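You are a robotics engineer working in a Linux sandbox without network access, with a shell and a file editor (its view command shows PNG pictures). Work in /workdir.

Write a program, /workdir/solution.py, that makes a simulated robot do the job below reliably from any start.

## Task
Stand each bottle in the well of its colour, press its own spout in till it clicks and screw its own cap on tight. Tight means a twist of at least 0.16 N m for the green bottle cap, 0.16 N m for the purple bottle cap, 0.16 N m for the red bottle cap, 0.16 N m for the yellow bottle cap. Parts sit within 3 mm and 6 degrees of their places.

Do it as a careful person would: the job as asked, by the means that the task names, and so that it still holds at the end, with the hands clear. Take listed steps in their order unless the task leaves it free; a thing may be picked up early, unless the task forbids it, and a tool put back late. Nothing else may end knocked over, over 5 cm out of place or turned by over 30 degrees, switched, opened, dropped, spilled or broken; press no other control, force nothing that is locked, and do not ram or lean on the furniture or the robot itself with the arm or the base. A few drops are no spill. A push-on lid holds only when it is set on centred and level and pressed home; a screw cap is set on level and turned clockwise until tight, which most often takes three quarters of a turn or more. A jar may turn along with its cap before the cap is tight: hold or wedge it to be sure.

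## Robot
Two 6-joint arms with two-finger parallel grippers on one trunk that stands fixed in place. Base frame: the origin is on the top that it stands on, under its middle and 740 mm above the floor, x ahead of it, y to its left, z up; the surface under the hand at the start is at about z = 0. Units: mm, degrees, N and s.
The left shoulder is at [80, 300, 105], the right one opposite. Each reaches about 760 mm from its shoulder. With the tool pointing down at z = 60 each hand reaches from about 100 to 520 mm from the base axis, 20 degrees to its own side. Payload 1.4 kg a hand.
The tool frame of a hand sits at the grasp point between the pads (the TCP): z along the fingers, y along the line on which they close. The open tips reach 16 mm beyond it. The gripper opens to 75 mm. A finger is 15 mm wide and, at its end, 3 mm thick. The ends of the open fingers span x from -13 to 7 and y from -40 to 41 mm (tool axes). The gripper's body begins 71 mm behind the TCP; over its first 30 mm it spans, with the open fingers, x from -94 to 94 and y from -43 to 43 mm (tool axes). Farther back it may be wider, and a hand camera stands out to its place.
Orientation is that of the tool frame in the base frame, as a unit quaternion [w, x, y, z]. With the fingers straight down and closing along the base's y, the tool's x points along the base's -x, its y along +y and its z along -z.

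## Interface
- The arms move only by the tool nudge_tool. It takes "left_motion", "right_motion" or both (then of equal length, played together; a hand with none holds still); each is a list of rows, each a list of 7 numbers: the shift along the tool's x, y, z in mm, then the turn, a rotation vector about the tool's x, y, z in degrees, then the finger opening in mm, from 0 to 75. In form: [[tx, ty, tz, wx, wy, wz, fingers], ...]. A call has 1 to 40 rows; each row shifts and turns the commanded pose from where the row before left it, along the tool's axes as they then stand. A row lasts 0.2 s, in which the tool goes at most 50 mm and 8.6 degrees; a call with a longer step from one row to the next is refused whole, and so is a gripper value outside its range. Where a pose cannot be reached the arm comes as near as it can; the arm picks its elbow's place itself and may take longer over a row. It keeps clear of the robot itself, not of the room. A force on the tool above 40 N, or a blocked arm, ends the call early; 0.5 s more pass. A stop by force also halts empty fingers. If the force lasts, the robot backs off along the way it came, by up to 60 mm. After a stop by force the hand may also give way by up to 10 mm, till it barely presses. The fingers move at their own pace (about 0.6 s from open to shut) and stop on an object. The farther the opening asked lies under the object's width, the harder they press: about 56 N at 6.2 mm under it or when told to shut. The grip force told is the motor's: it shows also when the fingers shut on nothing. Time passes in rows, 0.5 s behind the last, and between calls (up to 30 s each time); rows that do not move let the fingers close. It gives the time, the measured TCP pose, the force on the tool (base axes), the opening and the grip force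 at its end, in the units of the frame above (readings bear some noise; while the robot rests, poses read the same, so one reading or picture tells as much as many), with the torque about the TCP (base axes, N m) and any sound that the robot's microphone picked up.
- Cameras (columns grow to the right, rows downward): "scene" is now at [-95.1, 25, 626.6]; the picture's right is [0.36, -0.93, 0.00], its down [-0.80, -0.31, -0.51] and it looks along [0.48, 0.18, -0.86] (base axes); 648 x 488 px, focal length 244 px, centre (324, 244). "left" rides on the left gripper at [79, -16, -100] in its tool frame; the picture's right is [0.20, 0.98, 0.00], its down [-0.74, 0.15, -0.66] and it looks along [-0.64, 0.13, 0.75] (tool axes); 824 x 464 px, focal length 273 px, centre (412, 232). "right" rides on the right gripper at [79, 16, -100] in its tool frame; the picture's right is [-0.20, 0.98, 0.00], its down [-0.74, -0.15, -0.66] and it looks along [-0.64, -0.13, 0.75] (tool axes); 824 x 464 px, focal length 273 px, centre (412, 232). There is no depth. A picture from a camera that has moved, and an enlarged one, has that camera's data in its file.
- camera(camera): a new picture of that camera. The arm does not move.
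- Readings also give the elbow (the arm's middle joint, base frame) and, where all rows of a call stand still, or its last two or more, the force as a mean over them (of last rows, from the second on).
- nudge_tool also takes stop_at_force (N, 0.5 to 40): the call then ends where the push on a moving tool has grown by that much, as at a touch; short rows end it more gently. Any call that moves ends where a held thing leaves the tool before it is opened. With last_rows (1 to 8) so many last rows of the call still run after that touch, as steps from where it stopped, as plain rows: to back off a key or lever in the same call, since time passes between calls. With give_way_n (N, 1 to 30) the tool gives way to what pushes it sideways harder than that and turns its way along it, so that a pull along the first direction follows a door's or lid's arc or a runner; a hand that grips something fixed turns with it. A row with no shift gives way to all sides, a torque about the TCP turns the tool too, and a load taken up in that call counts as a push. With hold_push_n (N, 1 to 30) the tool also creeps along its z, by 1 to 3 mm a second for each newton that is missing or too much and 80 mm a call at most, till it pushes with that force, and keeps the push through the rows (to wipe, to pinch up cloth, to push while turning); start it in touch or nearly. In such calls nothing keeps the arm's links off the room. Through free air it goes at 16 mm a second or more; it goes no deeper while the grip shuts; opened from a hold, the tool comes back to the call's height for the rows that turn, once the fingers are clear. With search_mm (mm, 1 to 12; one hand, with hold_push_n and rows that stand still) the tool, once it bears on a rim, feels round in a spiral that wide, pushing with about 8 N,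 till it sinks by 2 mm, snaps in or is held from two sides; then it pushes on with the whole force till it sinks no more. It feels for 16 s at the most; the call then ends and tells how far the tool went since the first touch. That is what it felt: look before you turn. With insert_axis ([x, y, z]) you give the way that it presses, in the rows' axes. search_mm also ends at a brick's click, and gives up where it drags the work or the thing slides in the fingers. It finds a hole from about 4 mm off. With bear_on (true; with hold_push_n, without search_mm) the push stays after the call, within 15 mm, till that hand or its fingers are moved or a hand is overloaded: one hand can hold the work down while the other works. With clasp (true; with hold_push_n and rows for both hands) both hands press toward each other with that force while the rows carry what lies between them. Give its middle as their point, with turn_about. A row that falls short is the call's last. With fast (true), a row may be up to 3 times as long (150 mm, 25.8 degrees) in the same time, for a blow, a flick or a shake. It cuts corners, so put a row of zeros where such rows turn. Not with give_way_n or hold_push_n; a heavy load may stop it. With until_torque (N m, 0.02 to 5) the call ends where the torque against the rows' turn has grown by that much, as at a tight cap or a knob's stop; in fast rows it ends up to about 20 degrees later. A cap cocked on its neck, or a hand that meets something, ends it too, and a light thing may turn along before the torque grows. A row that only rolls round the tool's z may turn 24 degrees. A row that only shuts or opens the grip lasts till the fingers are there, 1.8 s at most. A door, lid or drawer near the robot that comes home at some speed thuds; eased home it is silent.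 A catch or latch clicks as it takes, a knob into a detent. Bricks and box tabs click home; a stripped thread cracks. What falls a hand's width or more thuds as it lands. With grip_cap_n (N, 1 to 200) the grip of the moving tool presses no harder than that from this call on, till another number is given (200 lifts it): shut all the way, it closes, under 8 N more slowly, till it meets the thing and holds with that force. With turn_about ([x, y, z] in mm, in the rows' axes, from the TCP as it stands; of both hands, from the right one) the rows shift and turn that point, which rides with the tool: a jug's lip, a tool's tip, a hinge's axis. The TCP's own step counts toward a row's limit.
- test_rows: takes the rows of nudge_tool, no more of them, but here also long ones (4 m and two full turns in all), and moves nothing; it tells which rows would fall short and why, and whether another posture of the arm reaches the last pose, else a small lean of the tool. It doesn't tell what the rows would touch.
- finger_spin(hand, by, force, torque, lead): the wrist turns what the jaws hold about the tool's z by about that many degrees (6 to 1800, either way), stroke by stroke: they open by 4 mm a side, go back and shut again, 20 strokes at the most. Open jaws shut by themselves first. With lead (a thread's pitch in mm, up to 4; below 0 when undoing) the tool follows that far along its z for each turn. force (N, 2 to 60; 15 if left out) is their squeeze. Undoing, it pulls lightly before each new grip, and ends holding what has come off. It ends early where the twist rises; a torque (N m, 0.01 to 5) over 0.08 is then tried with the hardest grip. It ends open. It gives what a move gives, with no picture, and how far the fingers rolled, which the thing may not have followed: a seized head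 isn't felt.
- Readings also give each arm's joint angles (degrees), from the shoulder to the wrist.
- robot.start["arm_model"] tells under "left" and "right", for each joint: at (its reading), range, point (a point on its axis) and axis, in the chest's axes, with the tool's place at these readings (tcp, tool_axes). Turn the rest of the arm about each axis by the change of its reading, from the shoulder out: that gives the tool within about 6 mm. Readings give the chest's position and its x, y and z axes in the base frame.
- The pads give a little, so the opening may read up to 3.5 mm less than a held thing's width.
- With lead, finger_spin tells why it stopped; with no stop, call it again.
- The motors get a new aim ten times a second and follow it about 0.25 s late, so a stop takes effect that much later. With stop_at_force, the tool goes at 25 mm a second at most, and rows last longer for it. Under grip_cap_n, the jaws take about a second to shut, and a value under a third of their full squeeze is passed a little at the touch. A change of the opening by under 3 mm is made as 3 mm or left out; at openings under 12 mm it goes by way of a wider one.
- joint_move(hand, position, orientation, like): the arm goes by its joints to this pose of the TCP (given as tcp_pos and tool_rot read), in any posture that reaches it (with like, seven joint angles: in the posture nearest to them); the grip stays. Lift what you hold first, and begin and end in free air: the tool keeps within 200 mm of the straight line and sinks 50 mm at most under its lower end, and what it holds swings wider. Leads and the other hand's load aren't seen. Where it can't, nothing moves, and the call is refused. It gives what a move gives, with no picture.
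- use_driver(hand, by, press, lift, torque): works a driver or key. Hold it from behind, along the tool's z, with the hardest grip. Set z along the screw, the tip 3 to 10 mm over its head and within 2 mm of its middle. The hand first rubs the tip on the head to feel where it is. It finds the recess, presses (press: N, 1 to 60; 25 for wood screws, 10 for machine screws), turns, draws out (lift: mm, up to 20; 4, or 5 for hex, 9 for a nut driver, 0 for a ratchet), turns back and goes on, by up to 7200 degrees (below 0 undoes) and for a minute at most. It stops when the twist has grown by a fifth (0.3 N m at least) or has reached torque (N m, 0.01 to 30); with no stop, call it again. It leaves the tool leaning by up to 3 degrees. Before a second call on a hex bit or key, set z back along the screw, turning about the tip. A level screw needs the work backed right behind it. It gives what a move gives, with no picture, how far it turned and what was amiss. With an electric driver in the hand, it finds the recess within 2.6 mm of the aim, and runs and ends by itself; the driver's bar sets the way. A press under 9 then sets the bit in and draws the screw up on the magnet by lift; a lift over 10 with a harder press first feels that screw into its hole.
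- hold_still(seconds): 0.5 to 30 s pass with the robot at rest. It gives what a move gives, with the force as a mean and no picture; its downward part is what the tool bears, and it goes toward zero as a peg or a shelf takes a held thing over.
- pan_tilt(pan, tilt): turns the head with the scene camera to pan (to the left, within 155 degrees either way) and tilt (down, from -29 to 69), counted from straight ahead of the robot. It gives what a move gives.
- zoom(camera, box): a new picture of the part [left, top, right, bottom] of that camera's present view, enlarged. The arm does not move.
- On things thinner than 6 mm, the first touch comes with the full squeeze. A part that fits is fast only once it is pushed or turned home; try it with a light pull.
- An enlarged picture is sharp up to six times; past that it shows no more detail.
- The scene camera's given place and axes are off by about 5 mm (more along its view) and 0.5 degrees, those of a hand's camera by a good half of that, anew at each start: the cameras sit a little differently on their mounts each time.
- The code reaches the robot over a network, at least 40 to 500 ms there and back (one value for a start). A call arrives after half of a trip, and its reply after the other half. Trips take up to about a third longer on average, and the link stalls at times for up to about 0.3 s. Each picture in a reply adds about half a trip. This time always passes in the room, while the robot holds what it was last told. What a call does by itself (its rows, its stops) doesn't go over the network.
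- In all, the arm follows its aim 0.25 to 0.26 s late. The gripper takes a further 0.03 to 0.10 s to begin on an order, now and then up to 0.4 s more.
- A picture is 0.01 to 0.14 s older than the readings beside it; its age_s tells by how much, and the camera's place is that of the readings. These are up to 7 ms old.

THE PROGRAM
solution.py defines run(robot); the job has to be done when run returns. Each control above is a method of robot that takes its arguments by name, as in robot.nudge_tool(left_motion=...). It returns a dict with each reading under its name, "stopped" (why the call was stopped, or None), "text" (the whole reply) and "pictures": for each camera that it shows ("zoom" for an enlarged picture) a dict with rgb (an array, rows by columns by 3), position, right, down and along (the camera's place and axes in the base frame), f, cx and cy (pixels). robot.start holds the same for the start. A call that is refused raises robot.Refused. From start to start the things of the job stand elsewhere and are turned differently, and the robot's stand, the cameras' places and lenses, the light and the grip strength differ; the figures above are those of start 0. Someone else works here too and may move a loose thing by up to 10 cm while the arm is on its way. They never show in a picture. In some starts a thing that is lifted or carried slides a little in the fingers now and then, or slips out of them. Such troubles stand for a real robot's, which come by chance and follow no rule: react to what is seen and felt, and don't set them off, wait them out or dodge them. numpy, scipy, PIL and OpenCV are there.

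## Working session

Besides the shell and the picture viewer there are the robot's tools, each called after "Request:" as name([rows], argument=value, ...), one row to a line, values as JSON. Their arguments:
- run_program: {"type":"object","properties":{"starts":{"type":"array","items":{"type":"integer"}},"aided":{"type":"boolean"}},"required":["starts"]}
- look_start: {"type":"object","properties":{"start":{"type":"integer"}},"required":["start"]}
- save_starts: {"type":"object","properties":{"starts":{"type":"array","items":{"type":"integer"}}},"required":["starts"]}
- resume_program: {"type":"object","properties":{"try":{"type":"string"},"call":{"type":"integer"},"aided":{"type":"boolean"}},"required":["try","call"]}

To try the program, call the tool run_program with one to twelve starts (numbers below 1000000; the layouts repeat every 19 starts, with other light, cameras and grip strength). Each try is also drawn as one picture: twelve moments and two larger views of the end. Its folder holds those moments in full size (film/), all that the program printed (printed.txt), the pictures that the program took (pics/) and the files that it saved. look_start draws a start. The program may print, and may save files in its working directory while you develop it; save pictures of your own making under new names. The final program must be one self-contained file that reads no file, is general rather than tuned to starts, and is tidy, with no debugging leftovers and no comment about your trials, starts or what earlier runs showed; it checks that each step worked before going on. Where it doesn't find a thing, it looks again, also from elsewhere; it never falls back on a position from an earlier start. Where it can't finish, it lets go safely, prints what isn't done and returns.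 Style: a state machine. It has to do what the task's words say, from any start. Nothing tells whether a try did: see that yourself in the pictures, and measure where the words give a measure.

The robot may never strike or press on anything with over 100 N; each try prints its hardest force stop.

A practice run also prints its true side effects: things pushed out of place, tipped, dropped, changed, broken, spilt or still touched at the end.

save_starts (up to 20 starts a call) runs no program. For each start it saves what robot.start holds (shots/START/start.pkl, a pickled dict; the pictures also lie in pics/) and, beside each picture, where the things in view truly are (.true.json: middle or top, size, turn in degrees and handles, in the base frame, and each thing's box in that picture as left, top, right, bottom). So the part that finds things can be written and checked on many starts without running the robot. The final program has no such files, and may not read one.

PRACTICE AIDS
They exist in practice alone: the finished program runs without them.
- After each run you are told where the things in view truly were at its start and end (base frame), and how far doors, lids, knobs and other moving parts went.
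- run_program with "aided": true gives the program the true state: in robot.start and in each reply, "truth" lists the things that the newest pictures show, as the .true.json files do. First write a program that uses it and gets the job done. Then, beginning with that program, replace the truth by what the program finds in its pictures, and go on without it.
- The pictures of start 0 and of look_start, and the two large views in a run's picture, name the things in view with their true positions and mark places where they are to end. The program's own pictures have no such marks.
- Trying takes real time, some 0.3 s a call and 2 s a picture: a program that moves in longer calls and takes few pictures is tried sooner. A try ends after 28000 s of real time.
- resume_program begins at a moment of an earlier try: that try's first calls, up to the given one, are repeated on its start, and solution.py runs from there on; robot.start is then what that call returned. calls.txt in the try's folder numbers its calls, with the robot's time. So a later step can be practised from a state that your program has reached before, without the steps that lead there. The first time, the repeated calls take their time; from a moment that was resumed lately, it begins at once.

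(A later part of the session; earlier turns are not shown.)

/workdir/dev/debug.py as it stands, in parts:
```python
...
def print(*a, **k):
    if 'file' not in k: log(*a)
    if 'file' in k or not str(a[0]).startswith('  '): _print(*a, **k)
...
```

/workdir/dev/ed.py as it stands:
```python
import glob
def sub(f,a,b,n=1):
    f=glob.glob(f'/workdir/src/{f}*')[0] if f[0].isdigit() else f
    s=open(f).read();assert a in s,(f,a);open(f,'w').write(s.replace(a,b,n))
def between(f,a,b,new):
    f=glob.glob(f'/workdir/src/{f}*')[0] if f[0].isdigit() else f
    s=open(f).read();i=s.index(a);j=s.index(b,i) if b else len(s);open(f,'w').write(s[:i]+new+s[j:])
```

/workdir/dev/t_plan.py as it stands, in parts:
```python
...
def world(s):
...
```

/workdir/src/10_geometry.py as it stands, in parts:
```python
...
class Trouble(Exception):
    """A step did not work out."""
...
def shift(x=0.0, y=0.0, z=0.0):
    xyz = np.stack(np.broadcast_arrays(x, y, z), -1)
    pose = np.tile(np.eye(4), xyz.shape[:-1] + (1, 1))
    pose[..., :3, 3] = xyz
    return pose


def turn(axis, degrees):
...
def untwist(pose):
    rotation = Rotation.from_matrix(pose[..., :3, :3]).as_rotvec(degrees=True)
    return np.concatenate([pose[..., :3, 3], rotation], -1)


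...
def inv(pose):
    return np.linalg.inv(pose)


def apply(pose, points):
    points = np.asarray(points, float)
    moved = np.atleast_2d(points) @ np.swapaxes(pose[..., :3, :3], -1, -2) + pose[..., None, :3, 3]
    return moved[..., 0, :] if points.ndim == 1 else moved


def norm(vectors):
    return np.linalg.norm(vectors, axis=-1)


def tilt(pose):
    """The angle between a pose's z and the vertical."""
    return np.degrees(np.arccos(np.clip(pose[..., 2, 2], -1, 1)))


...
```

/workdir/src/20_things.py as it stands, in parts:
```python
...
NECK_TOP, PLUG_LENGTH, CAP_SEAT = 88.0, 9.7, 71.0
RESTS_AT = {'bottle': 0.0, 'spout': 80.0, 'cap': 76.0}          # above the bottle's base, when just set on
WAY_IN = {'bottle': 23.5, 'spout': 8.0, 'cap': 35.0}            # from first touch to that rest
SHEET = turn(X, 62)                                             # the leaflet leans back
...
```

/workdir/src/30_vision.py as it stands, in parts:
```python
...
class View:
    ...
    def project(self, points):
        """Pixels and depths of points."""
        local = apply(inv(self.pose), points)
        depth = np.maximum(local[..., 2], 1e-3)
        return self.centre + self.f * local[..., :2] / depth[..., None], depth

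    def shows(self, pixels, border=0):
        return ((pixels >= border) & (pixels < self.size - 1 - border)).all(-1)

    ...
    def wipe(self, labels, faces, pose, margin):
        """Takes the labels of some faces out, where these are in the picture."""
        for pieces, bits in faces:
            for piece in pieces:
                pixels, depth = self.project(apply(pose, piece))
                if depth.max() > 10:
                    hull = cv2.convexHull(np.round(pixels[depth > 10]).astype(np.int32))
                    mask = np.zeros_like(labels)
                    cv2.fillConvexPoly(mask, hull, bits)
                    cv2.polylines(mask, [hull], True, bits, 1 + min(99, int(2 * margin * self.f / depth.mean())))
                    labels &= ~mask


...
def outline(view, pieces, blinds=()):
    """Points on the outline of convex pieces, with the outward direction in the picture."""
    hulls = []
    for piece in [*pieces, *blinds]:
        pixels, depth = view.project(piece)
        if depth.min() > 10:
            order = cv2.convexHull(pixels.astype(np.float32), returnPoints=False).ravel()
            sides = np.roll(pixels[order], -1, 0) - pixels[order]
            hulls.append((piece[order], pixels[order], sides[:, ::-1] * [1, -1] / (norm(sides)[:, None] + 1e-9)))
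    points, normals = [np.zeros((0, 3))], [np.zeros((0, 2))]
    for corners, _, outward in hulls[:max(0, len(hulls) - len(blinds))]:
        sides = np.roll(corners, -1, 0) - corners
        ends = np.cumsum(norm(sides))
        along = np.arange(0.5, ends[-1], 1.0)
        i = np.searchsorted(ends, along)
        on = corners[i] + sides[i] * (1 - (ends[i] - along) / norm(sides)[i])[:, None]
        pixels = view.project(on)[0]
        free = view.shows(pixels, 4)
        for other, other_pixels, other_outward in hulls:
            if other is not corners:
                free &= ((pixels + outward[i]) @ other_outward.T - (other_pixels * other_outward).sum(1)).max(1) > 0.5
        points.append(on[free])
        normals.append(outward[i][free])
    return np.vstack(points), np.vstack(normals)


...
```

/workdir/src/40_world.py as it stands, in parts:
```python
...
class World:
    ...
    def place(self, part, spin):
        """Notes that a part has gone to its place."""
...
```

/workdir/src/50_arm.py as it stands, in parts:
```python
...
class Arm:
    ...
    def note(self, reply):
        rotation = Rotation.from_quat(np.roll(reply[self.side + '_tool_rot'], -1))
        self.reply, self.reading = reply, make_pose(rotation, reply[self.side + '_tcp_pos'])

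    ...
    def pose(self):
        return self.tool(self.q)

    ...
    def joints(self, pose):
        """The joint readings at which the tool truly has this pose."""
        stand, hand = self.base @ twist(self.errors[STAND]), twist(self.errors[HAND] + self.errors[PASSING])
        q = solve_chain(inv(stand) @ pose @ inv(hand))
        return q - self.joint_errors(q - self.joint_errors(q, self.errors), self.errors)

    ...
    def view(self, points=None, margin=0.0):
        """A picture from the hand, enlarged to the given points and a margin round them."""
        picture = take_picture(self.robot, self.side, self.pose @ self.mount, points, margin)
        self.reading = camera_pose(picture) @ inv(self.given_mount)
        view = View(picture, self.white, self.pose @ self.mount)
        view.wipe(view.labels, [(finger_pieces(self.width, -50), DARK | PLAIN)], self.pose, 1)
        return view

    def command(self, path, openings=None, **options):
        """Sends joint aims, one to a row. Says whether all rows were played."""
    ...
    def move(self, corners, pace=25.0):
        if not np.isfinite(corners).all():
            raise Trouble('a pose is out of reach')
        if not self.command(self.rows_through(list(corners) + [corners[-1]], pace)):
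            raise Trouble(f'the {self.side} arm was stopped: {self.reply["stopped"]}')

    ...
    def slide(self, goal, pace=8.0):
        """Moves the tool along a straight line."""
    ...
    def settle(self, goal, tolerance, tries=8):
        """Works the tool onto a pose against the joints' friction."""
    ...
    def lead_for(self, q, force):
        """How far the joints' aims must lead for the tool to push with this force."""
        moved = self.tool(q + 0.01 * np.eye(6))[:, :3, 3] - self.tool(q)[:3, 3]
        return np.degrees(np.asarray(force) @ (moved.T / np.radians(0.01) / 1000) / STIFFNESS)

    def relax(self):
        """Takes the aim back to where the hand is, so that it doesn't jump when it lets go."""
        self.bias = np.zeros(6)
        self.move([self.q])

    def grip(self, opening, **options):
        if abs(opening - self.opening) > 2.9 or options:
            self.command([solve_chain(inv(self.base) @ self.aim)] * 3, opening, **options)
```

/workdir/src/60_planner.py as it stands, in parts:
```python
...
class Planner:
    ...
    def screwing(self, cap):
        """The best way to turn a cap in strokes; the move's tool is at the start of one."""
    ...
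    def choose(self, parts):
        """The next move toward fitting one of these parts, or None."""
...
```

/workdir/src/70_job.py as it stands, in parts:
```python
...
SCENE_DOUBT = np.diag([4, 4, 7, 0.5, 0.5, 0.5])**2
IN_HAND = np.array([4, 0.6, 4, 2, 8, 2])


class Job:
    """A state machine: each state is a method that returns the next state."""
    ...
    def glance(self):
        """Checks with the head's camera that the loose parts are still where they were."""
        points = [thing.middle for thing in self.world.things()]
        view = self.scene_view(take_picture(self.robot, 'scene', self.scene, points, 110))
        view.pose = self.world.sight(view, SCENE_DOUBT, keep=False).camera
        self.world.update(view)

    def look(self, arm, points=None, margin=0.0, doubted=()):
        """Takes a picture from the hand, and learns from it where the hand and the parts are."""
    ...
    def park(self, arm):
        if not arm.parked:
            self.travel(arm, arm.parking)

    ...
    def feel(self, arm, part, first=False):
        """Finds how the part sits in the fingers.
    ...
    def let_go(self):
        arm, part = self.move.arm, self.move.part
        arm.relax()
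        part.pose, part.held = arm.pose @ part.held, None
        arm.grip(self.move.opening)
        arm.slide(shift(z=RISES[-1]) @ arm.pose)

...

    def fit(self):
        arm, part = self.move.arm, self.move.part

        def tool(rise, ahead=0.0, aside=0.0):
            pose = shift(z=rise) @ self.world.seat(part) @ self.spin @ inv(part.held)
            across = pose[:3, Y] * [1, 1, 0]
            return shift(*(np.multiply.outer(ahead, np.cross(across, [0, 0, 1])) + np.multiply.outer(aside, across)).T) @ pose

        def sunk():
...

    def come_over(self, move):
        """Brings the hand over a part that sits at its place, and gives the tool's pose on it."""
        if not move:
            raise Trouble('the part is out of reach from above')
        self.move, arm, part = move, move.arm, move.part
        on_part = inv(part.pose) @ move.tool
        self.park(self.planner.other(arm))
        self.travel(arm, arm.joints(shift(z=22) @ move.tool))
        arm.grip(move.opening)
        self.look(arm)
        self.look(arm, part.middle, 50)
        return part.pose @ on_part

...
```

```bash
cd /workdir && cat runs/017_start6/log.txt | cut -c1-150
```

```text
[329] == fit t=0 cpu=0
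[332] fit [ 1.3 -1.1  2.3  0.  -0.1 -0.1] [0.8 0.7 0.4] green bottle:0.34 purple bottle:0.32
[334] fit [ 0.4 -0.   0.4  0.  -0.  -0. ] [0.8 0.7 0.4] green bottle:0.28 purple bottle:0.34
[339]   peck 0 -5 0 [-4.2 -0.9 -0.2] [-2.8  0.5 -5.6]
[343]   peck 0 -3.5 0 [-2.7  0.4  1.1] [-0.5  1.9  0.1]
[348]   peck 0 -2 0 [-1.7  0.2 -0.8] [-1.2  0.8 -1.6]
[353]   peck 0 -0.5 0 [0.3 1.8 0.4] [1.7 1.9 0.1]
[358]   peck 0 1 0 [2.1 1.2 0.5] [4.  1.5 0.5]
[363]   peck 0 2.5 0 [ 1.5  1.4 -0.2] [4.7 1.4 0.3]
[368]   peck 0 -5 -1.5 [-5.7 -1.7 -0.3] [-6.5 -1.9 -4.7]
[373]   peck 0 -3.5 -1.5 [-2.9 -0.3 -0.4] [-1.4  0.9  0.3]
[378]   peck 0 -2 -1.5 [-1.2 -2.7 -0.1] [-1.4 -2.9 -6.1]
[383]   peck 0 -0.5 -1.5 [ 0.1 -1.9 -0.5] [ 1.1 -0.8 -5.9]
[388]   peck 0 1 -1.5 [ 2.1 -1.2  0. ] [ 5.1 -0.2  0.4]
[393]   peck 0 2.5 -1.5 [ 2.9 -0.2  0.2] [ 4.2 -0.1  0.2]
[398]   peck 0 -5 1.5 [-4.9  2.1  0.5] [-4.   4.5  0.5]
[403]   peck 0 -3.5 1.5 [-3.5  3.6  0.3] [-1.   2.6  0.3]
[407]   peck 0 -2 1.5 [-1.1  3.1  0.4] [ 1.6  2.  -0.3]
[412]   peck 0 -0.5 1.5 [-0.6  1.8  1.7] [-1.3  1.4 -5.1]
[417]   peck 0 1 1.5 [0.9 3.1 0.3] [3.2 3.1 0.4]
[422]   peck 0 2.5 1.5 [2.5 1.7 1.3] [4.9 2.  0.8]
[427]   peck 12 -5 0 [-4.5  0.5 -0.9] [-2.7  0.2 -4.9]
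[432]   peck 12 -3.5 0 [-3.1  2.  -0.6] [-1.4  1.5 -4.4]
[437]   peck 12 -2 0 [-1.   1.8  0.1] [1.5 2.7 0.1]
[442]   peck 12 -0.5 0 [1.5 1.6 1.5] [2.7 2.1 1.5]
[447]   peck 12 1 0 [4.5 2.  1.5] [5.7 1.9 0.9]
[452]   peck 12 2.5 0 [3.5 0.9 1.6] [5.5 3.3 1.4]
[457]   peck 12 -5 -1.5 [-4.4 -1.9 -0.6] [-4.1 -0.6 -4.9]
[462]   peck 12 -3.5 -1.5 [-3.5 -0.6 -1.2] [-1.6  0.1 -0.4]
[467]   peck 12 -2 -1.5 [-1.3 -0.4 -0.9] [ 0.4 -1.1 -4.4]
[472]   peck 12 -0.5 -1.5 [ 0.4 -0.1  0.5] [ 1.  -0.  -4.4]
[477]   peck 12 1 -1.5 [ 2.5 -0.   0.7] [4.5 0.8 1.1]
[482]   peck 12 2.5 -1.5 [3.7 0.3 1.7] [7.  0.8 0.9]
[487]   peck 12 -5 1.5 [-3.5  2.5  0.7] [-3.1  0.8 -0.9]
[492]   peck 12 -3.5 1.5 [-2.2  3.5  0.1] [-1.1  2.3 -4.4]
[497]   peck 12 -2 1.5 [0.  2.8 0.1] [-0.3  1.3 -4.3]
[501]   peck 12 -0.5 1.5 [1.3 2.8 1.3] [3.1 3.9 1.5]
[506]   peck 12 1 1.5 [3.  3.4 1.6] [2.5 2.6 1.7]
[511]   peck 12 2.5 1.5 [4.7 2.8 1.6] [7.7 3.9 1. ]
[513] fit [ 0.3  0.1  0.2 -0.  -0.  -0. ] [0.8 0.7 0.4] green bottle:0.29 purple bottle:0.35
[514] fit [ 0. -0. -0.  0.  0. -0.] [0. 0. 0.] purple spout:0.39[-0.9  0.3 -1.4]
```

```bash
cd /workdir && cat > /tmp/e.py <<'EOF'
import sys;sys.path.insert(0,'dev')
from ed import *
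sub('30','''    for piece in [*pieces, *blinds]:
        pixels, depth = view.project(piece)
        if depth.min() > 10:
''','''    for piece in [*pieces, *blinds]:
        piece = view.in_front(piece)
        if len(piece):
            pixels = view.project(piece)[0]
''')
sub('30','''    def shows(self''','''    def in_front(self, piece):
        """The vertices of that part of a convex piece which is in front of the lens."""
        depth = apply(inv(self.pose), piece)[:, Z] - 10
        front, behind = np.flatnonzero(depth > 0), np.flatnonzero(depth <= 0)
        shares = depth[front, None] / (depth[front, None] - depth[behind])
        cuts = piece[front, None] + shares[..., None] * (piece[behind] - piece[front, None])
        return np.vstack([piece[front], cuts.reshape(-1, 3)])

    def shows(self''')
sub('30','''                pixels, depth = self.project(apply(pose, piece))
                if depth.max() > 10:
                    hull = cv2.convexHull(np.round(pixels[depth > 10]).astype(np.int32))''','''                pixels, depth = self.project(self.in_front(apply(pose, piece)))
                if len(pixels):
                    hull = cv2.convexHull(np.round(pixels).astype(np.int32))''')
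sub('30','''hulls[:max(0, len(hulls) - len(blinds))]''','''hulls[:max(0, len(hulls) - len(blinds))]''')
EOF
python /tmp/e.py; cat > dev/x_grid.py <<'EOF'

def _fit2(self):
    arm, part = self.move.arm, self.move.part
    seat=self.world.seat(part)
    base=seat @ self.spin @ inv(part.held)
    across=base[:3,Y]*[1,1,0]; across/=norm(across); fw=np.cross([0,0,1],across); fw*=np.sign(fw@base[:3,Z])
    F=np.eye(4); F[:3,0]=fw; F[:3,1]=np.cross([0,0,1],fw)
    def frame():
        M=F.copy(); M[:3,3]=self.world.seat(part)[:3,3]+[0,0,8]; return M
    def tool(a,s,z,t=0):
        M=frame()
        return M@shift(a,s,z)@turn(Y,t)@inv(M)@shift(z=8)@self.world.seat(part)@self.spin@inv(part.held)
    def est(): return (inv(frame())@arm.pose@part.held)[:3,3]
    for rise in (10,4):
        arm.slide(tool(0,0,rise,0)); arm.settle(tool(0,0,rise,0),1.5,3); self.look(arm)
    arm.settle(tool(0,0,3),0.5)
    for v in 'ABC':
        c=np.zeros(2); out=[]
        for s in (-0.5,-2,1):
            for a in (-6,-4,-2,0,2):
                A,S=a+c[0],s+c[1]
                z=np.array([6,6,6,6,4,2,0,-2,-4,-5]); 
                arm.move(np.vstack([arm.joints(shift(z=[4,8])@arm.pose),arm.joints(tool(A+0*z,S+0*z,z))])+arm.bias); e0=est()
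                c+=0.4*([a,s]-e0[:2])
                k=np.arange(30); sz=np.sin(np.linspace(0.3,3,30))
                if v=='A': ang=k*np.pi/3.5; path=tool(A+6*sz*np.sin(ang),S+6*sz*np.cos(ang),-5+0*sz)
                if v=='B': ang=k*np.pi/3.5; path=tool(A+6*sz*np.sin(ang),S+6*sz*np.cos(ang),np.where(k%3==0,1,-9))
                if v=='C': ang=k*np.pi/2; path=tool(A+7*sz*np.sin(ang),S+9*sz*np.sin(ang*0.37),-6+0*sz)
                arm.move(arm.joints(np.vstack([path,[tool(A,S,-9)]*2]))+arm.bias); e1=est()
                print('  peck',v,a,s,e0,e1,'IN' if e1[2]<-2.5 else '')
    arm.slide(tool(0,0,10,0)); self.look(arm); self.feel(arm,part)
_fit2.__name__='fit'
Job.fit=_fit2
EOF
python build.py --resume 013 329 --extra dev/x_grid.py
```

```text
['/workdir/runs/013_start6/s0329_fit.pkl']
```

Request:
resume_program(try="013_start6", call=329)

```text
start 6: the program ran to its end; ended at 985 s after 110 calls; force stops 0; side effects: paste purple is still touched; paste purple spout is still touched; picture: runs/018_start6/film.png
truly, at the start (base frame, mm): green bottle middle [322.0, 231.0, 44.0], turned 0.0 degrees; purple bottle middle [478.0, 83.0, 44.0], turned -38.0 degrees; red bottle middle [545.0, 312.0, 44.0], turned 97.0 degrees; yellow bottle middle [409.0, 260.0, 44.0], turned 141.0 degrees; green spout middle [300.0, -222.0, 11.0], turned 7.0 degrees; green bottle cap middle [389.0, 27.0, 16.0], turned -162.0 degrees; purple spout middle [219.0, -102.0, 11.0], turned 131.0 degrees; purple bottle cap middle [429.0, -47.0, 16.0], turned -40.0 degrees; red spout middle [292.0, 182.0, 11.0], turned -36.0 degrees; red bottle cap middle [363.0, -82.0, 16.0], turned 87.0 degrees; yellow spout middle [52.0, 86.0, 11.0], turned -175.0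 degrees; yellow bottle cap middle [232.0, -184.0, 16.0], turned 7.0 degrees; bottle leaflet middle [567.0, -130.0, 133.0], turned -134.0 degrees; spout board middle [140.0, -13.0, 8.0], turned -135.0 degrees
truly, at the end (base frame, mm): green bottle middle [492.0, 226.0, 52.0], turned -45.0 degrees; purple bottle middle [443.0, 177.0, 53.0], turned -45.0 degrees; red bottle middle [390.0, 124.0, 52.0], turned 46.0 degrees; purple spout middle [445.0, 180.0, 106.0], turned -165.0 degrees; red spout middle [292.0, 182.0, 11.0], turned -36.0 degrees; red bottle cap middle [363.0, -82.0, 16.0], turned 87.0 degrees; yellow bottle cap middle [232.0, -184.0, 16.0], turned 7.0 degrees; bottle leaflet middle [567.0, -130.0, 133.0], turned -134.0 degrees; spout board middle [140.0, -13.0, 8.0], turned -135.0 degrees
calls 439 done gb pb rb yb ys
```

```bash
cd /workdir && cat runs/018_start6/log.txt | cut -c1-150
```

```text
[329] == fit t=0 cpu=0
[333] fit [ 1.5 -0.9  2.6 -0.  -0.1 -0.2] [0.5 0.6 0.3] green bottle:0.35 purple bottle:0.37 red bottle:0.97
[338] fit [ 0.4  0.2  0.3  0.  -0.  -0.1] [0.5 0.6 0.3] green bottle:0.28 purple bottle:0.31 red bottle:0.99
[348]   peck A -6 -0.5 [-6.2  0.3  0.8] [-5.4  0.9 -3.1] IN
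[350]   peck A -4 -0.5 [-4.5  1.1 -1. ] [-3.4 -0.1 -4.6] IN
[352]   peck A -2 -0.5 [-2.9  0.1 -1.4] [-0.9  0.2 -6.1] IN
[354]   peck A 0 -0.5 [-0.5  0.8 -2.5] [ 0.9  1.2 -5.4] IN
[356]   peck A 2 -0.5 [ 2.9  1.1 -0.9] [ 2.5  0.7 -5.3] IN
[358]   peck A -6 -2 [-4.5 -0.9 -0.6] [-4.4 -1.6 -5. ] IN
[360]   peck A -4 -2 [-3.7 -1.8 -3.2] [-2.9  0.4 -6.1] IN
[362]   peck A -2 -2 [-2.4  0.  -2.4] [-1.3 -0.  -6. ] IN
[364]   peck A 0 -2 [ 0.5 -0.2 -1.4] [ 0.3 -0.9 -6. ] IN
[366]   peck A 2 -2 [ 1.1 -1.3 -5.3] [ 1.5 -0.1 -5.8] IN
[368]   peck A -6 1 [-5.3  0.2 -5.5] [-4.4  1.3 -6.1] IN
[370]   peck A -4 1 [-3.7  1.5 -5.7] [-2.6  1.5 -6.3] IN
[372]   peck A -2 1 [-1.6  0.7 -6. ] [-0.9  2.  -5.7] IN
[374]   peck A 0 1 [-0.5  1.9 -5.7] [ 0.6  2.4 -5.8] IN
[376]   peck A 2 1 [ 1.8  2.2 -5.2] [ 2.3  2.8 -5.4] IN
[378]   peck B -6 -0.5 [-4.3  2.9 -6. ] [-3.9  4.2 -5.6] IN
[380]   peck B -4 -0.5 [-4.7  4.2 -4.7] [-2.2  3.7 -6. ] IN
[382]   peck B -2 -0.5 [-0.6  1.2 -6.6] [-1.2  2.6 -6. ] IN
[384]   peck B 0 -0.5 [ 0.1  1.6 -6. ] [ 0.9  3.6 -5.5] IN
[386]   peck B 2 -0.5 [ 1.5  2.3 -5.5] [ 2.4  3.1 -5.5] IN
[388]   peck B -6 -2 [-5.6 -0.2 -5.9] [-3.6  1.4 -6.5] IN
[390]   peck B -4 -2 [-4.3  1.4 -6.3] [-3.   0.9 -6.6] IN
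[392]   peck B -2 -2 [-2.9  0.3 -6.2] [-1.6  0.4 -6.7] IN
[394]   peck B 0 -2 [-0.9 -0.1 -6.1] [ 2.   1.4 -5.8] IN
[396]   peck B 2 -2 [ 1.6 -0.  -5.7] [ 2.9  0.3 -6. ] IN
[398]   peck B -6 1 [-3.7  0.2 -6.5] [-3.3  2.  -6.6] IN
[400]   peck B -4 1 [-3.3  1.5 -6.2] [-1.9  3.1 -6.2] IN
[402]   peck B -2 1 [-1.5  0.8 -6.4] [ 0.1  2.7 -5.9] IN
[404]   peck B 0 1 [ 0.4  1.5 -5.9] [ 1.   2.7 -5.8] IN
[406]   peck B 2 1 [ 1.8  1.9 -5.9] [ 2.8  3.4 -5.5] IN
[408]   peck C -6 -0.5 [-1.8  6.  -5.6] [-1.5  5.5 -5.9] IN
[410]   peck C -4 -0.5 [-3.   5.9 -5.7] [-1.2  4.9 -6.2] IN
[412]   peck C -2 -0.5 [-0.1  1.9 -6.1] [ 1.   4.3 -5.8] IN
[414]   peck C 0 -0.5 [-0.2  3.3 -5.9] [ 1.4  4.1 -5.8] IN
[416]   peck C 2 -0.5 [ 1.   2.6 -5.8] [ 2.7  3.1 -5.8] IN
[418]   peck C -6 -2 [-5.5  0.4 -6. ] [-4.5  0.9 -6.8] IN
[420]   peck C -4 -2 [-4.3  0.  -6.3] [-2.9  0.5 -6.9] IN
[422]   peck C -2 -2 [-2.5 -0.2 -6.5] [-0.4 -0.5 -6.5] IN
[424]   peck C 0 -2 [-0.1 -0.3 -6.1] [ 0.8  0.5 -6.3] IN
[426]   peck C 2 -2 [ 0.7 -0.3 -6.3] [ 3.2 -0.2 -5.8] IN
[428]   peck C -6 1 [-4.7 -1.4 -5.9] [-3.5  0.5 -6.7] IN
[430]   peck C -4 1 [-3.3 -0.1 -6.6] [-2.   0.7 -6.8] IN
[432]   peck C -2 1 [-2.5  0.4 -6.3] [-0.3  1.5 -6.4] IN
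[434]   peck C 0 1 [-0.1  1.2 -5.8] [ 1.   1.8 -6.2] IN
[436]   peck C 2 1 [ 1.6  1.7 -5.5] [ 3.5  2.  -5.6] IN
[438] fit [-0.1 -0.2 -0.8 -0.1  0.   0.1] [0.5 0.5 0.3] rack:0.36 green bottle:0.28 purple bottle:0.20 red bottle:0.89
[439] fit [-0. -0. -0.  0. -0.  0.] [0. 0. 0.] purple spout:0.22[0.2 0.  0.4]
```

```bash
cd /workdir && cat > /tmp/e.py <<'EOF'
import sys;sys.path.insert(0,'dev')
from ed import *
between('70','    def fit(self):','    def come_over','''    def over_seat(self, rise, ahead=0.0, aside=0.0):
        """The tool's pose with the held part above its place; `ahead` is along the camera's view."""
        part = self.move.part
        pose = shift(z=rise) @ self.world.seat(part) @ self.spin @ inv(part.held)
        across = pose[:3, Y] * [1, 1, 0]
        return shift(*(np.multiply.outer(ahead, np.cross(across, [0, 0, 1])) + np.multiply.outer(aside, across)).T) @ pose

    def lower(self, ahead):
        """Lowers the held part, with a wiggle wherever it is held up. Says whether it got home."""
        arm = self.move.arm

        def height():
            return (arm.pose - self.over_seat(0))[Z, 3]

        for _ in range(7):
            goal = max(height() - 12, -5)
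            arm.slide(self.over_seat(goal, ahead), 3)
            before = height()
            print('  in', ahead, goal, (arm.pose - self.over_seat(0))[:3, 3].round(1), arm.reply[arm.side + '_force'])
            if before > goal + 4 and before > HOME:
                angle, size = np.arange(30) * np.pi / 3.5, 6 * np.sin(np.linspace(0.3, 3.1, 30))
                path = self.over_seat(before - 4, ahead + size * np.sin(angle), size * np.cos(angle))
                arm.move(arm.joints(path) + arm.bias + arm.lead_for(arm.q, [0, 0, -0.7]))
                print('  wiggled', (arm.pose - self.over_seat(0))[:3, 3].round(1), arm.reply[arm.side + '_force'])
            if height() <= HOME or height() > max(before - 2.5, goal + 4):
                break
        return height() <= HOME

    def fit(self):
        """Sets the held part in its place, trying a little nearer and farther if need be."""
        arm, part = self.move.arm, self.move.part
        hover = WAY_IN[part.kind] + 4
        for attempt, ahead in enumerate(PECKS):
            for rise in (hover + 6, hover) if attempt % 3 == 0 else ():
                arm.slide(self.over_seat(rise))
                arm.settle(self.over_seat(rise), 1.5, 3)
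                self.look(arm)
                if rise > hover:
                    self.feel(arm, part)
            arm.slide(self.over_seat(hover, ahead))
            arm.settle(self.over_seat(hover, ahead), 0.6, 4)
            if self.lower(ahead):
                break
        else:
            raise Trouble(f'the {part.name} does not go in')
        arm.slide(self.over_seat(-6, ahead), 3)
        print('  home', (arm.pose - self.over_seat(0))[:3, 3].round(1), arm.reply[arm.side + '_force'])
        self.let_go()
        self.world.place(part, self.spin)
        self.look(arm)
        part.done = part.kind == 'bottle'
        return {'bottle': self.choose, 'spout': self.press, 'cap': self.screw}[part.kind]

''')
sub('70','''IN_HAND = np.array([4, 0.6, 4, 2, 8, 2])
''','''IN_HAND = np.array([4, 0.6, 4, 2, 8, 2])
PECKS = (0, -2.5, 2.5, 0, -4.5, 4.5, -1.5, 1.5, -6.5)           # a camera judges distance least well
HOME = 4.0                      # a part this near its rest has found its way in
''')
EOF
python /tmp/e.py; cat > dev/x_cap.py <<'EOF'

def _choose(self):
    for a in self.arms: self.park(a)
    self.glance()
    self.move=self.planner.choose([self.world.parts['cap','yellow']])
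    return self.approach
_choose.__name__='choose'
Job.choose=_choose
EOF
python build.py --resume 015 383 --extra dev/x_cap.py --stop "state=='screw'"
```

```text
['/workdir/runs/015_start6/s0383_press.pkl']
```

Request:
resume_program(try="015_start6", call=383)

```text
start 6: the program ran to its end; ended at 682 s after 61 calls; force stops 0; side effects: none; picture: runs/019_start6/film.png
truly, at the start (base frame, mm): green bottle middle [322.0, 231.0, 44.0], turned 0.0 degrees; purple bottle middle [478.0, 83.0, 44.0], turned -38.0 degrees; red bottle middle [545.0, 312.0, 44.0], turned 97.0 degrees; yellow bottle middle [409.0, 260.0, 44.0], turned 141.0 degrees; green spout middle [300.0, -222.0, 11.0], turned 7.0 degrees; green bottle cap middle [389.0, 27.0, 16.0], turned -162.0 degrees; purple spout middle [219.0, -102.0, 11.0], turned 131.0 degrees; purple bottle cap middle [429.0, -47.0, 16.0], turned -40.0 degrees; red spout middle [292.0, 182.0, 11.0], turned -36.0 degrees; red bottle cap middle [363.0, -82.0, 16.0], turned 87.0 degrees; yellow spout middle [52.0, 86.0, 11.0], turned -175.0 degrees; yellow bottle cap middle [232.0, -184.0, 16.0], turned 7.0 degrees; bottle leaflet middle [567.0, -130.0, 133.0], turned -134.0 degrees; spout board middle [140.0, -13.0, 8.0], turned -135.0 degrees
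truly, at the end (base frame, mm): green bottle middle [492.0, 226.0, 52.0], turned -45.0 degrees; purple bottle middle [441.0, 175.0, 52.0], turned -45.0 degrees; red bottle middle [390.0, 124.0, 52.0], turned 46.0 degrees; yellow bottle middle [340.0, 73.0, 52.0], turned 135.0 degrees; green spout middle [300.0, -222.0, 11.0], turned 7.0 degrees; green bottle cap middle [389.0, 27.0, 16.0], turned -162.0 degrees; purple spout middle [441.0, 175.0, 102.0], turned -155.0 degrees; purple bottle cap middle [429.0, -47.0, 16.0], turned -40.0 degrees; red bottle cap middle [363.0, -82.0, 16.0], turned 87.0 degrees; yellow spout middle [340.0, 73.0, 102.0], turned 178.0 degrees; yellow bottle cap middle [340.0, 73.0, 110.0], turned -178.0 degrees; spout board middle [140.0, -13.0, 8.0], turned -135.0 degrees; bottle leaflet middle [567.0, -130.0, 133.0], turned -134.0 degrees
calls 444 done gb pb rb yb ps ys
```

```bash
cd /workdir && cat runs/019_start6/log.txt | cut -c1-190
```

```text
[383] == press t=0 cpu=0
[387] fit [ 0.3  0.3 -0.   0.   0.   0. ] [0.4 0.4 0.3] rack:0.56 green bottle:0.42 purple bottle:0.36 red bottle:0.83 green cap:0.90 purple cap:0.85
[388] fit [ 0.   0.5 -0.  -0.1  0.   0. ] [0.4 0.4 0.4] rack:0.74 green bottle:0.53 purple bottle:0.36 red bottle:0.46
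[398] SOUND heard snap
[398]   press 14 [1.9, 0.44, 13.21] [-0.8 -0.1 -3. ]
[400] == choose t=609 cpu=7
[402] fit [ 0.1 -0.1  0.9 -0.  -0.2 -0. ] [1.2 1.2 1. ] rack:0.44 board:0.63 green bottle:0.38 purple bottle:0.37 red bottle:0.36 yellow bottle:0.48 green cap:0.88 purple cap:0.91 red cap:0.
[402] == approach yellow cap left  cost 6.2 w32 o46.0 pitch 82 t=0 cpu=8
[407] fit [ 0.   0.  -0.8  0.   0.1  0. ] [1.  1.  0.5] yellow cap:0.89
[407] == grasp yellow cap left  cost 6.1 w32 o46.0 pitch 80 t=0 cpu=8
[422] fit [-0. -0. -0.  0. -0.  0.] [0. 0. 0.] yellow cap:0.72[1.  0.5 0.8]
[422] == carry t=0 cpu=8
[423] == fit t=653 cpu=8
[425] fit [ 0.2  0.  -0.3  0.  -0.  -0. ] [0.7 0.6 0.4] rack:0.32 red bottle:0.75 yellow bottle:0.27
[426] fit [ 0. -0. -0.  0.  0.  0.] [0. 0. 0.] yellow cap:0.64[-0.9  0.2 -0.4]
[429] fit [ 0.  -0.3 -0.2  0.  -0.   0.1] [0.7 0.6 0.4] rack:0.33 red bottle:0.50 yellow bottle:0.42
[435]   in 0 28.289223991072575 [ 0.  -1.1 29.9] [2.1, -2.8, -0.1]
[436]   in 0 17.947234609953895 [ 0.1 -1.8 22.2] [-0.2, -0.3, 1.7]
[437]   wiggled [-0.3  0.8 16.1] [0.1, 0.1, 0.1]
[438]   in 0 4.134141008640924 [ 0.7 -1.3  6. ] [0.6, -0.7, -0.9]
[439]   in 0 -5 [1.8 0.7 3.4] [-2.0, 1.6, 4.1]
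[440]   home [2.6 1.  3.9] [-1.6, 0.4, 4.0]
[444] fit [ 0.1 -0.1 -0.2  0.  -0.  -0. ] [0.7 0.6 0.4] rack:0.34 red bottle:0.57 yellow bottle:0.39
[444] == screw t=0 cpu=9
```

```bash
cd /workdir && python - <<'EOF'
import sys;sys.path.insert(0,'dev')
from ed import *
sub('20',"'cap': 76.0}","'cap': 80.0}")
sub('20',"'cap': 35.0}","'cap': 31.0}")
EOF
cat > dev/x_screw.py <<'EOF'

def _screw(self):
    cap=self.move.part; cap.pose=cap.pose@shift(z=4)
    tool=self.come_over(self.planner.screwing(cap))
    arm=self.move.arm; stroke=self.move.stroke; s=arm.side
    print('  plan',s,stroke,tilt(tool),self.move.cost)
    on=inv(cap.pose)@tool
    def at(angle,rise=0): return cap.pose@turn(Z,-np.asarray(angle,float))@shift(z=rise)@on
    def tw():
        r=arm.reply; lever=(arm.pose-cap.pose)[:3,3]/1000
        return r[s+'_moment'][2]+np.cross(lever,r[s+'_mean force'])[2]
    def ang(): 
        M=inv(cap.pose)@arm.pose@inv(on); return -np.degrees(np.arctan2(M[1,0],M[0,0])),M[:3,3]+M[:3,2]*28-[0,0,28]
    for n,force in enumerate([8,8,8,8,8,8,8,12,16,22,30,200]):
        arm.move(arm.joints(at([ang()[0]*k for k in (0.8,0.6,0.4,0.2,0)],0 if n else 22))+arm.bias)
        arm.slide(at(0)); arm.settle(at(0),1,3)
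        arm.view(cap.middle,50); t=G['truth'].get('yellow bottle cap'); print('  truth',t)
        arm.grip(0,grip_cap_n=force)
        print('  stroke',n,force,arm.width,arm.reply[s+'_finger_force'],round(tw(),3))
        for a in range(30,int(stroke)+1,30):
            arm.command(arm.joints(at([a-24,a-18,a-12,a-6,a,a,a,a],-3))+arm.bias)
            r=arm.reply; print('  ',a,np.round(ang()[0],1),ang()[1],'tw',round(tw(),3),r[s+'_moment'],r[s+'_mean force'],arm.heard,r['stopped'])
        arm.relax(); arm.grip(44)
    arm.slide(shift(z=35)@arm.pose); arm.view()
_screw.__name__='screw'
Job.screw=_screw
EOF
python build.py --resume 019 444 --extra dev/x_screw.py
```

```text
['/workdir/runs/019_start6/s0444_screw.pkl']
```

Request:
resume_program(try="019_start6", call=444, aided=true)

```text
start 6: the program ran to its end; ended at 902 s after 130 calls; force stops 0; side effects: none; picture: runs/020_start6/film.png
truly, at the start (base frame, mm): green bottle middle [322.0, 231.0, 44.0], turned 0.0 degrees; purple bottle middle [478.0, 83.0, 44.0], turned -38.0 degrees; red bottle middle [545.0, 312.0, 44.0], turned 97.0 degrees; yellow bottle middle [409.0, 260.0, 44.0], turned 141.0 degrees; green spout middle [300.0, -222.0, 11.0], turned 7.0 degrees; green bottle cap middle [389.0, 27.0, 16.0], turned -162.0 degrees; purple spout middle [219.0, -102.0, 11.0], turned 131.0 degrees; purple bottle cap middle [429.0, -47.0, 16.0], turned -40.0 degrees; red spout middle [292.0, 182.0, 11.0], turned -36.0 degrees; red bottle cap middle [363.0, -82.0, 16.0], turned 87.0 degrees; yellow spout middle [52.0, 86.0, 11.0], turned -175.0 degrees; yellow bottle cap middle [232.0, -184.0, 16.0], turned 7.0 degrees; bottle leaflet middle [567.0, -130.0, 133.0],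 turned -134.0 degrees; spout board middle [140.0, -13.0, 8.0], turned -135.0 degrees
truly, at the end (base frame, mm): green bottle middle [492.0, 226.0, 52.0], turned -45.0 degrees; purple bottle middle [441.0, 175.0, 52.0], turned -45.0 degrees; red bottle middle [390.0, 124.0, 52.0], turned 46.0 degrees; yellow bottle middle [340.0, 74.0, 52.0], turned 136.0 degrees; green spout middle [300.0, -222.0, 11.0], turned 7.0 degrees; green bottle cap middle [389.0, 27.0, 16.0], turned -162.0 degrees; purple spout middle [441.0, 175.0, 102.0], turned -155.0 degrees; purple bottle cap middle [429.0, -47.0, 16.0], turned -40.0 degrees; red spout middle [292.0, 182.0, 11.0], turned -36.0 degrees; red bottle cap middle [363.0, -82.0, 16.0], turned 87.0 degrees; yellow bottle cap middle [340.0, 74.0, 101.0], turned -164.0 degrees; spout board middle [140.0, -13.0, 8.0], turned -135.0 degrees; bottle leaflet middle [567.0, -130.0, 133.0], turned -134.0 degrees
calls 574 done gb pb rb yb ps ys
```

```bash
cd /workdir && cat runs/020_start6/log.txt | cut -c1-190
```

```text
[444] == screw t=0 cpu=0
[446] fit [-0.1 -0.2  0.4  0.   0.  -0. ] [0.3 0.3 0.3] rack:0.42 purple bottle:0.17 red bottle:0.30 yellow bottle:0.36 green cap:0.94 purple cap:0.67 red cap:0.94 red spout:0.91
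[447] fit [-0.2 -0.2 -0.1  0.1 -0.  -0. ] [0.3 0.3 0.4] rack:0.42 purple bottle:0.19 red bottle:0.30 yellow bottle:0.63 green cap:0.94 purple cap:0.88
[447]   plan left 90 164.97904214398469 3.832869524636875
[453]   truth {'name': 'yellow bottle cap', 'centre': [340.0, 73.0, 110.0], 'size': [32.0, 32.0, 44.0], 'yaw': -178.0, 'tilt': 0, 'foot_top_z': [88.0, 132.0]}
[454]   stroke 0 8 31.6 8.3 -0.02
[455]    30 29.9 [-0.2  1.3  0.4] tw 0.049 [0.1, 0.01, 0.05] [0.69, -1.33, 2.71]  None
[456]    60 59.5 [-0.   1.4  0. ] tw 0.051 [0.01, 0.02, 0.05] [-0.4, 0.0, 1.52]  None
[457]    90 90.0 [ 0.5  1.3 -0.5] tw 0.014 [-0.01, -0.01, 0.01] [-2.26, 1.55, 0.58]  None
[462]   truth {'name': 'yellow bottle cap', 'centre': [339.0, 74.0, 109.0], 'size': [32.0, 32.0, 44.0], 'yaw': 92.0, 'tilt': 0, 'foot_top_z': [87.0, 131.0]}
[463]   stroke 1 8 31.7 5.2 0.01
[464]    30 29.5 [ 0.2  0.7 -0.8] tw 0.039 [0.06, 0.07, 0.04] [0.61, -1.06, 1.29]  None
[465]    60 59.6 [ 0.4  0.4 -1.1] tw 0.05 [0.04, 0.02, 0.05] [0.62, -0.62, 2.02]  None
[466]    90 89.5 [-0.1  0.  -1.5] tw 0.05 [-0.01, 0.04, 0.05] [-0.29, 0.46, 0.65]  None
[471]   truth {'name': 'yellow bottle cap', 'centre': [339.0, 74.0, 108.0], 'size': [32.0, 32.0, 44.0], 'yaw': 4.0, 'tilt': 0, 'foot_top_z': [86.0, 131.0]}
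[472]   stroke 2 8 31.3 10.9 -0.039
[473]    30 29.5 [-0.2  0.7 -0.8] tw 0.06 [0.09, 0.06, 0.06] [-0.54, 0.6, 0.69]  None
[474]    60 59.7 [ 0.2  0.6 -0.9] tw 0.03 [0.03, 0.04, 0.03] [0.36, -0.42, 1.81]  None
[475]    90 89.7 [ 0.3  0.5 -1.4] tw 0.051 [-0.02, 0.03, 0.05] [-1.26, 0.19, 0.65]  None
[482]   truth {'name': 'yellow bottle cap', 'centre': [339.0, 73.0, 108.0], 'size': [32.0, 32.0, 44.0], 'yaw': -85.0, 'tilt': 0, 'foot_top_z': [85.0, 130.0]}
[483]   stroke 3 8 31.3 11.2 -0.0
[484]    30 29.6 [ 0.8  0.3 -0.6] tw 0.08 [0.08, 0.04, 0.08] [-0.05, -0.12, 1.08]  None
[485]    60 59.3 [ 0.3 -0.5 -1. ] tw 0.04 [0.03, -0.02, 0.04] [-0.75, 0.36, 0.59]  None
[486]    90 89.5 [ 0.7 -0.6 -0.9] tw 0.07 [-0.04, -0.01, 0.07] [-0.35, 0.06, 0.64]  None
[492]   truth {'name': 'yellow bottle cap', 'centre': [339.0, 74.0, 107.0], 'size': [32.0, 32.0, 44.0], 'yaw': -174.0, 'tilt': 0, 'foot_top_z': [85.0, 129.0]}
[493]   stroke 4 8 31.3 10.4 0.011
[494]    30 29.3 [ 0.4  0.5 -0.2] tw 0.061 [0.05, 0.0, 0.06] [-1.48, 0.61, 0.13]  None
[495]    60 59.4 [ 0.5 -0.2 -0.7] tw 0.07 [-0.03, 0.0, 0.07] [0.06, -0.55, 0.98]  None
[496]    90 89.7 [ 0.6 -0.3 -0.8] tw 0.04 [0.01, -0.01, 0.04] [-2.5, 1.11, 0.08]  None
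[502]   truth {'name': 'yellow bottle cap', 'centre': [339.0, 74.0, 106.0], 'size': [32.0, 32.0, 44.0], 'yaw': 97.0, 'tilt': 0, 'foot_top_z': [84.0, 128.0]}
[503]   stroke 5 8 31.2 10.8 0.05
[504]    30 29.5 [ 0.3  0.4 -0.7] tw 0.06 [0.01, 0.05, 0.06] [-0.59, 0.04, 0.36]  None
[505]    60 59.4 [ 0.5  0.7 -1. ] tw 0.032 [-0.05, -0.05, 0.03] [-1.98, 1.5, 0.11]  None
[506]    90 89.6 [ 0.2  0.6 -1. ] tw 0.05 [0.05, 0.01, 0.05] [0.35, -0.81, 1.49]  None
[511]   truth {'name': 'yellow bottle cap', 'centre': [340.0, 73.0, 105.0], 'size': [32.0, 32.0, 44.0], 'yaw': 7.0, 'tilt': 0, 'foot_top_z': [83.0, 128.0]}
[512]   stroke 6 8 31.2 10.9 -0.021
[513]    30 29.7 [ 0.4  1.3 -0.6] tw 0.039 [0.08, 0.11, 0.04] [0.44, -0.66, 2.21]  None
[514]    60 59.5 [ 0.1  0.4 -0.6] tw 0.04 [0.04, 0.0, 0.04] [-0.79, 0.25, 0.56]  None
[515]    90 89.9 [ 0.9  0.5 -1.4] tw 0.031 [0.02, 0.01, 0.03] [-1.1, 0.02, 1.1]  None
[521]   truth {'name': 'yellow bottle cap', 'centre': [339.0, 74.0, 105.0], 'size': [32.0, 32.0, 44.0], 'yaw': -82.0, 'tilt': 0, 'foot_top_z': [82.0, 127.0]}
[522]   stroke 7 12 31.1 10.3 0.008
[523]    30 29.4 [ 0.7  0.3 -0.2] tw 0.038 [0.14, 0.08, 0.04] [1.93, -1.96, 3.68]  None
[524]    60 59.2 [ 1.2  0.1 -0.4] tw 0.049 [0.06, -0.04, 0.05] [-0.17, -0.71, 2.11]  None
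[525]    90 89.6 [ 1.  -0.4 -0.8] tw 0.05 [0.0, -0.07, 0.05] [-2.73, 1.33, 0.09]  None
[532]   truth {'name': 'yellow bottle cap', 'centre': [339.0, 74.0, 104.0], 'size': [32.0, 32.0, 44.0], 'yaw': -171.0, 'tilt': 0, 'foot_top_z': [82.0, 126.0]}
[533]   stroke 8 16 31.0 14.5 -0.04
[534]    30 29.5 [ 0.4  0.3 -1.1] tw 0.049 [0.09, 0.05, 0.05] [2.19, -1.96, 3.1]  None
[535]    60 59.6 [-0.1  0.3 -1.4] tw 0.01 [0.03, -0.01, 0.01] [-1.84, 1.17, 0.39]  None
[536]    90 89.5 [ 0.4 -0.1 -1.6] tw 0.04 [0.09, 0.0, 0.04] [0.83, -1.1, 2.03]  None
[543]   truth {'name': 'yellow bottle cap', 'centre': [339.0, 74.0, 103.0], 'size': [32.0, 32.0, 44.0], 'yaw': 99.0, 'tilt': 0, 'foot_top_z': [81.0, 125.0]}
[544]   stroke 9 22 31.0 20.1 -0.01
[545]    30 29.1 [ 0.2  0.8 -0.6] tw 0.039 [0.11, 0.03, 0.04] [1.41, -1.73, 1.98]  None
[546]    60 59.5 [ 1.1  0.5 -1.1] tw 0.062 [0.01, -0.01, 0.06] [-2.55, 0.99, -0.04]  None
[547]    90 89.5 [ 0.6  0.4 -1.3] tw 0.051 [0.02, -0.04, 0.05] [-1.82, 0.65, 0.26]  None
[555]   truth {'name': 'yellow bottle cap', 'centre': [339.0, 74.0, 102.0], 'size': [32.0, 32.0, 44.0], 'yaw': 10.0, 'tilt': 0, 'foot_top_z': [80.0, 125.0]}
[556]   stroke 10 30 30.6 30.8 -0.03
[557]    30 29.5 [ 0.  -0.2 -0.4] tw 0.02 [0.11, 0.15, 0.02] [1.53, -1.58, 3.87]  None
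[558]    60 59.7 [ 0.2  0.2 -0.5] tw 0.07 [0.04, 0.04, 0.07] [-1.26, 1.07, 1.21]  None
[559]    90 89.4 [ 0.5 -0.3 -0.9] tw 0.08 [0.05, 0.08, 0.08] [-0.99, 1.05, 0.9]  None
[566]   truth {'name': 'yellow bottle cap', 'centre': [339.0, 74.0, 102.0], 'size': [32.0, 32.0, 44.0], 'yaw': -80.0, 'tilt': 0, 'foot_top_z': [79.0, 124.0]}
[567]   stroke 11 200 30.4 52.1 0.01
[568]    30 29.5 [-0.1  0.4  0.2] tw 0.06 [0.1, 0.09, 0.06] [-0.59, 0.12, 1.74]  None
[569]    60 59.6 [ 0.1  0.4 -0. ] tw 0.061 [0.02, 0.01, 0.06] [-1.5, 0.73, 1.08]  None
[570]    90 88.7 [ 0.3 -0.3 -0.2] tw 0.2 [0.05, 0.02, 0.2] [-0.85, -0.31, 1.22]  None
```

```bash
cd /workdir && cat > dev/x_screw.py <<'EOF'

def _screw(self):
    cap=self.move.part; cap.pose=cap.pose@shift(z=4-9)
    for a in self.arms: a.note(self.robot.start)
    a=self.arms[0]; a.aim=a.reading; a.aim_known=False; a.opening=44
    tool=self.come_over(self.planner.screwing(cap))
    arm=self.move.arm; stroke=self.move.stroke; s=arm.side
    print('  plan',s,stroke,tilt(tool),self.move.cost, 'resync',untwist(inv(arm.aim)@arm.reading))
    on=inv(cap.pose)@tool
    def at(angle,rise=0): return cap.pose@turn(Z,-np.asarray(angle,float))@shift(z=rise)@on
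    def tw():
        r=arm.reply; lever=(arm.pose-cap.pose)[:3,3]/1000
        return r[s+'_moment'][2]+np.cross(lever,r[s+'_mean force'])[2]
    def ang(): 
        M=inv(cap.pose)@arm.pose@inv(on); return -np.degrees(np.arctan2(M[1,0],M[0,0])),M[:3,3]+M[:3,2]*28-[0,0,28]
    for n,force in enumerate([5,8,11,15,20,28,200]):
        arm.move(arm.joints(at([ang()[0]*k for k in (0.8,0.6,0.4,0.2,0)],0 if n else 22))+arm.bias)
        arm.slide(at(0)); arm.settle(at(0),1,3)
        arm.view(cap.middle,50); t=G['truth'].get('yellow bottle cap'); print('  truth',t['yaw'],t['foot_top_z'])
        arm.grip(0,grip_cap_n=force)
        print('  stroke',n,force,arm.width,arm.reply[s+'_finger_force'],round(tw(),3))
        for a in (4,8,12,16,24,32):
            arm.command(arm.joints(at([a-2,a,a,a,a],-2))+arm.bias)
            r=arm.reply; print('  ',a,np.round(ang()[0],1),'tw',round(tw(),3),r[s+'_finger_force'],arm.heard,r['stopped'] or '')
        arm.relax(); arm.grip(44)
    arm.slide(shift(z=35)@arm.pose); arm.view(); t=G['truth'].get('yellow bottle cap'); print('  truth',t)
_screw.__name__='screw'
Job.screw=_screw
EOF
python build.py --resume 019 444 --extra dev/x_screw.py
```

```text
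['/workdir/runs/019_start6/s0444_screw.pkl']
```

Request:
resume_program(try="020_start6", call=574, aided=true)

```text
start 6: the program ran to its end; ended at 1045 s after 102 calls; force stops 0; side effects: none; picture: runs/021_start6/film.png
truly, at the start (base frame, mm): green bottle middle [322.0, 231.0, 44.0], turned 0.0 degrees; purple bottle middle [478.0, 83.0, 44.0], turned -38.0 degrees; red bottle middle [545.0, 312.0, 44.0], turned 97.0 degrees; yellow bottle middle [409.0, 260.0, 44.0], turned 141.0 degrees; green spout middle [300.0, -222.0, 11.0], turned 7.0 degrees; green bottle cap middle [389.0, 27.0, 16.0], turned -162.0 degrees; purple spout middle [219.0, -102.0, 11.0], turned 131.0 degrees; purple bottle cap middle [429.0, -47.0, 16.0], turned -40.0 degrees; red spout middle [292.0, 182.0, 11.0], turned -36.0 degrees; red bottle cap middle [363.0, -82.0, 16.0], turned 87.0 degrees; yellow spout middle [52.0, 86.0, 11.0], turned -175.0 degrees; yellow bottle cap middle [232.0, -184.0, 16.0], turned 7.0 degrees; bottle leaflet middle [567.0, -130.0, 133.0], turned -134.0 degrees; spout board middle [140.0, -13.0, 8.0], turned -135.0 degrees
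truly, at the end (base frame, mm): green bottle middle [492.0, 226.0, 52.0], turned -45.0 degrees; purple bottle middle [441.0, 175.0, 52.0], turned -45.0 degrees; red bottle middle [390.0, 124.0, 52.0], turned 46.0 degrees; yellow bottle middle [339.0, 73.0, 52.0], turned 133.0 degrees; green spout middle [300.0, -222.0, 11.0], turned 7.0 degrees; green bottle cap middle [389.0, 27.0, 16.0], turned -162.0 degrees; purple spout middle [441.0, 175.0, 102.0], turned -155.0 degrees; purple bottle cap middle [429.0, -47.0, 16.0], turned -40.0 degrees; red spout middle [292.0, 182.0, 11.0], turned -36.0 degrees; red bottle cap middle [363.0, -82.0, 16.0], turned 87.0 degrees; yellow bottle cap middle [339.0, 73.0, 101.0], turned 179.0 degrees; spout board middle [140.0, -13.0, 8.0], turned -135.0 degrees; bottle leaflet middle [567.0, -130.0, 133.0], turned -134.0 degrees
calls 546 done gb pb rb yb ps ys
```

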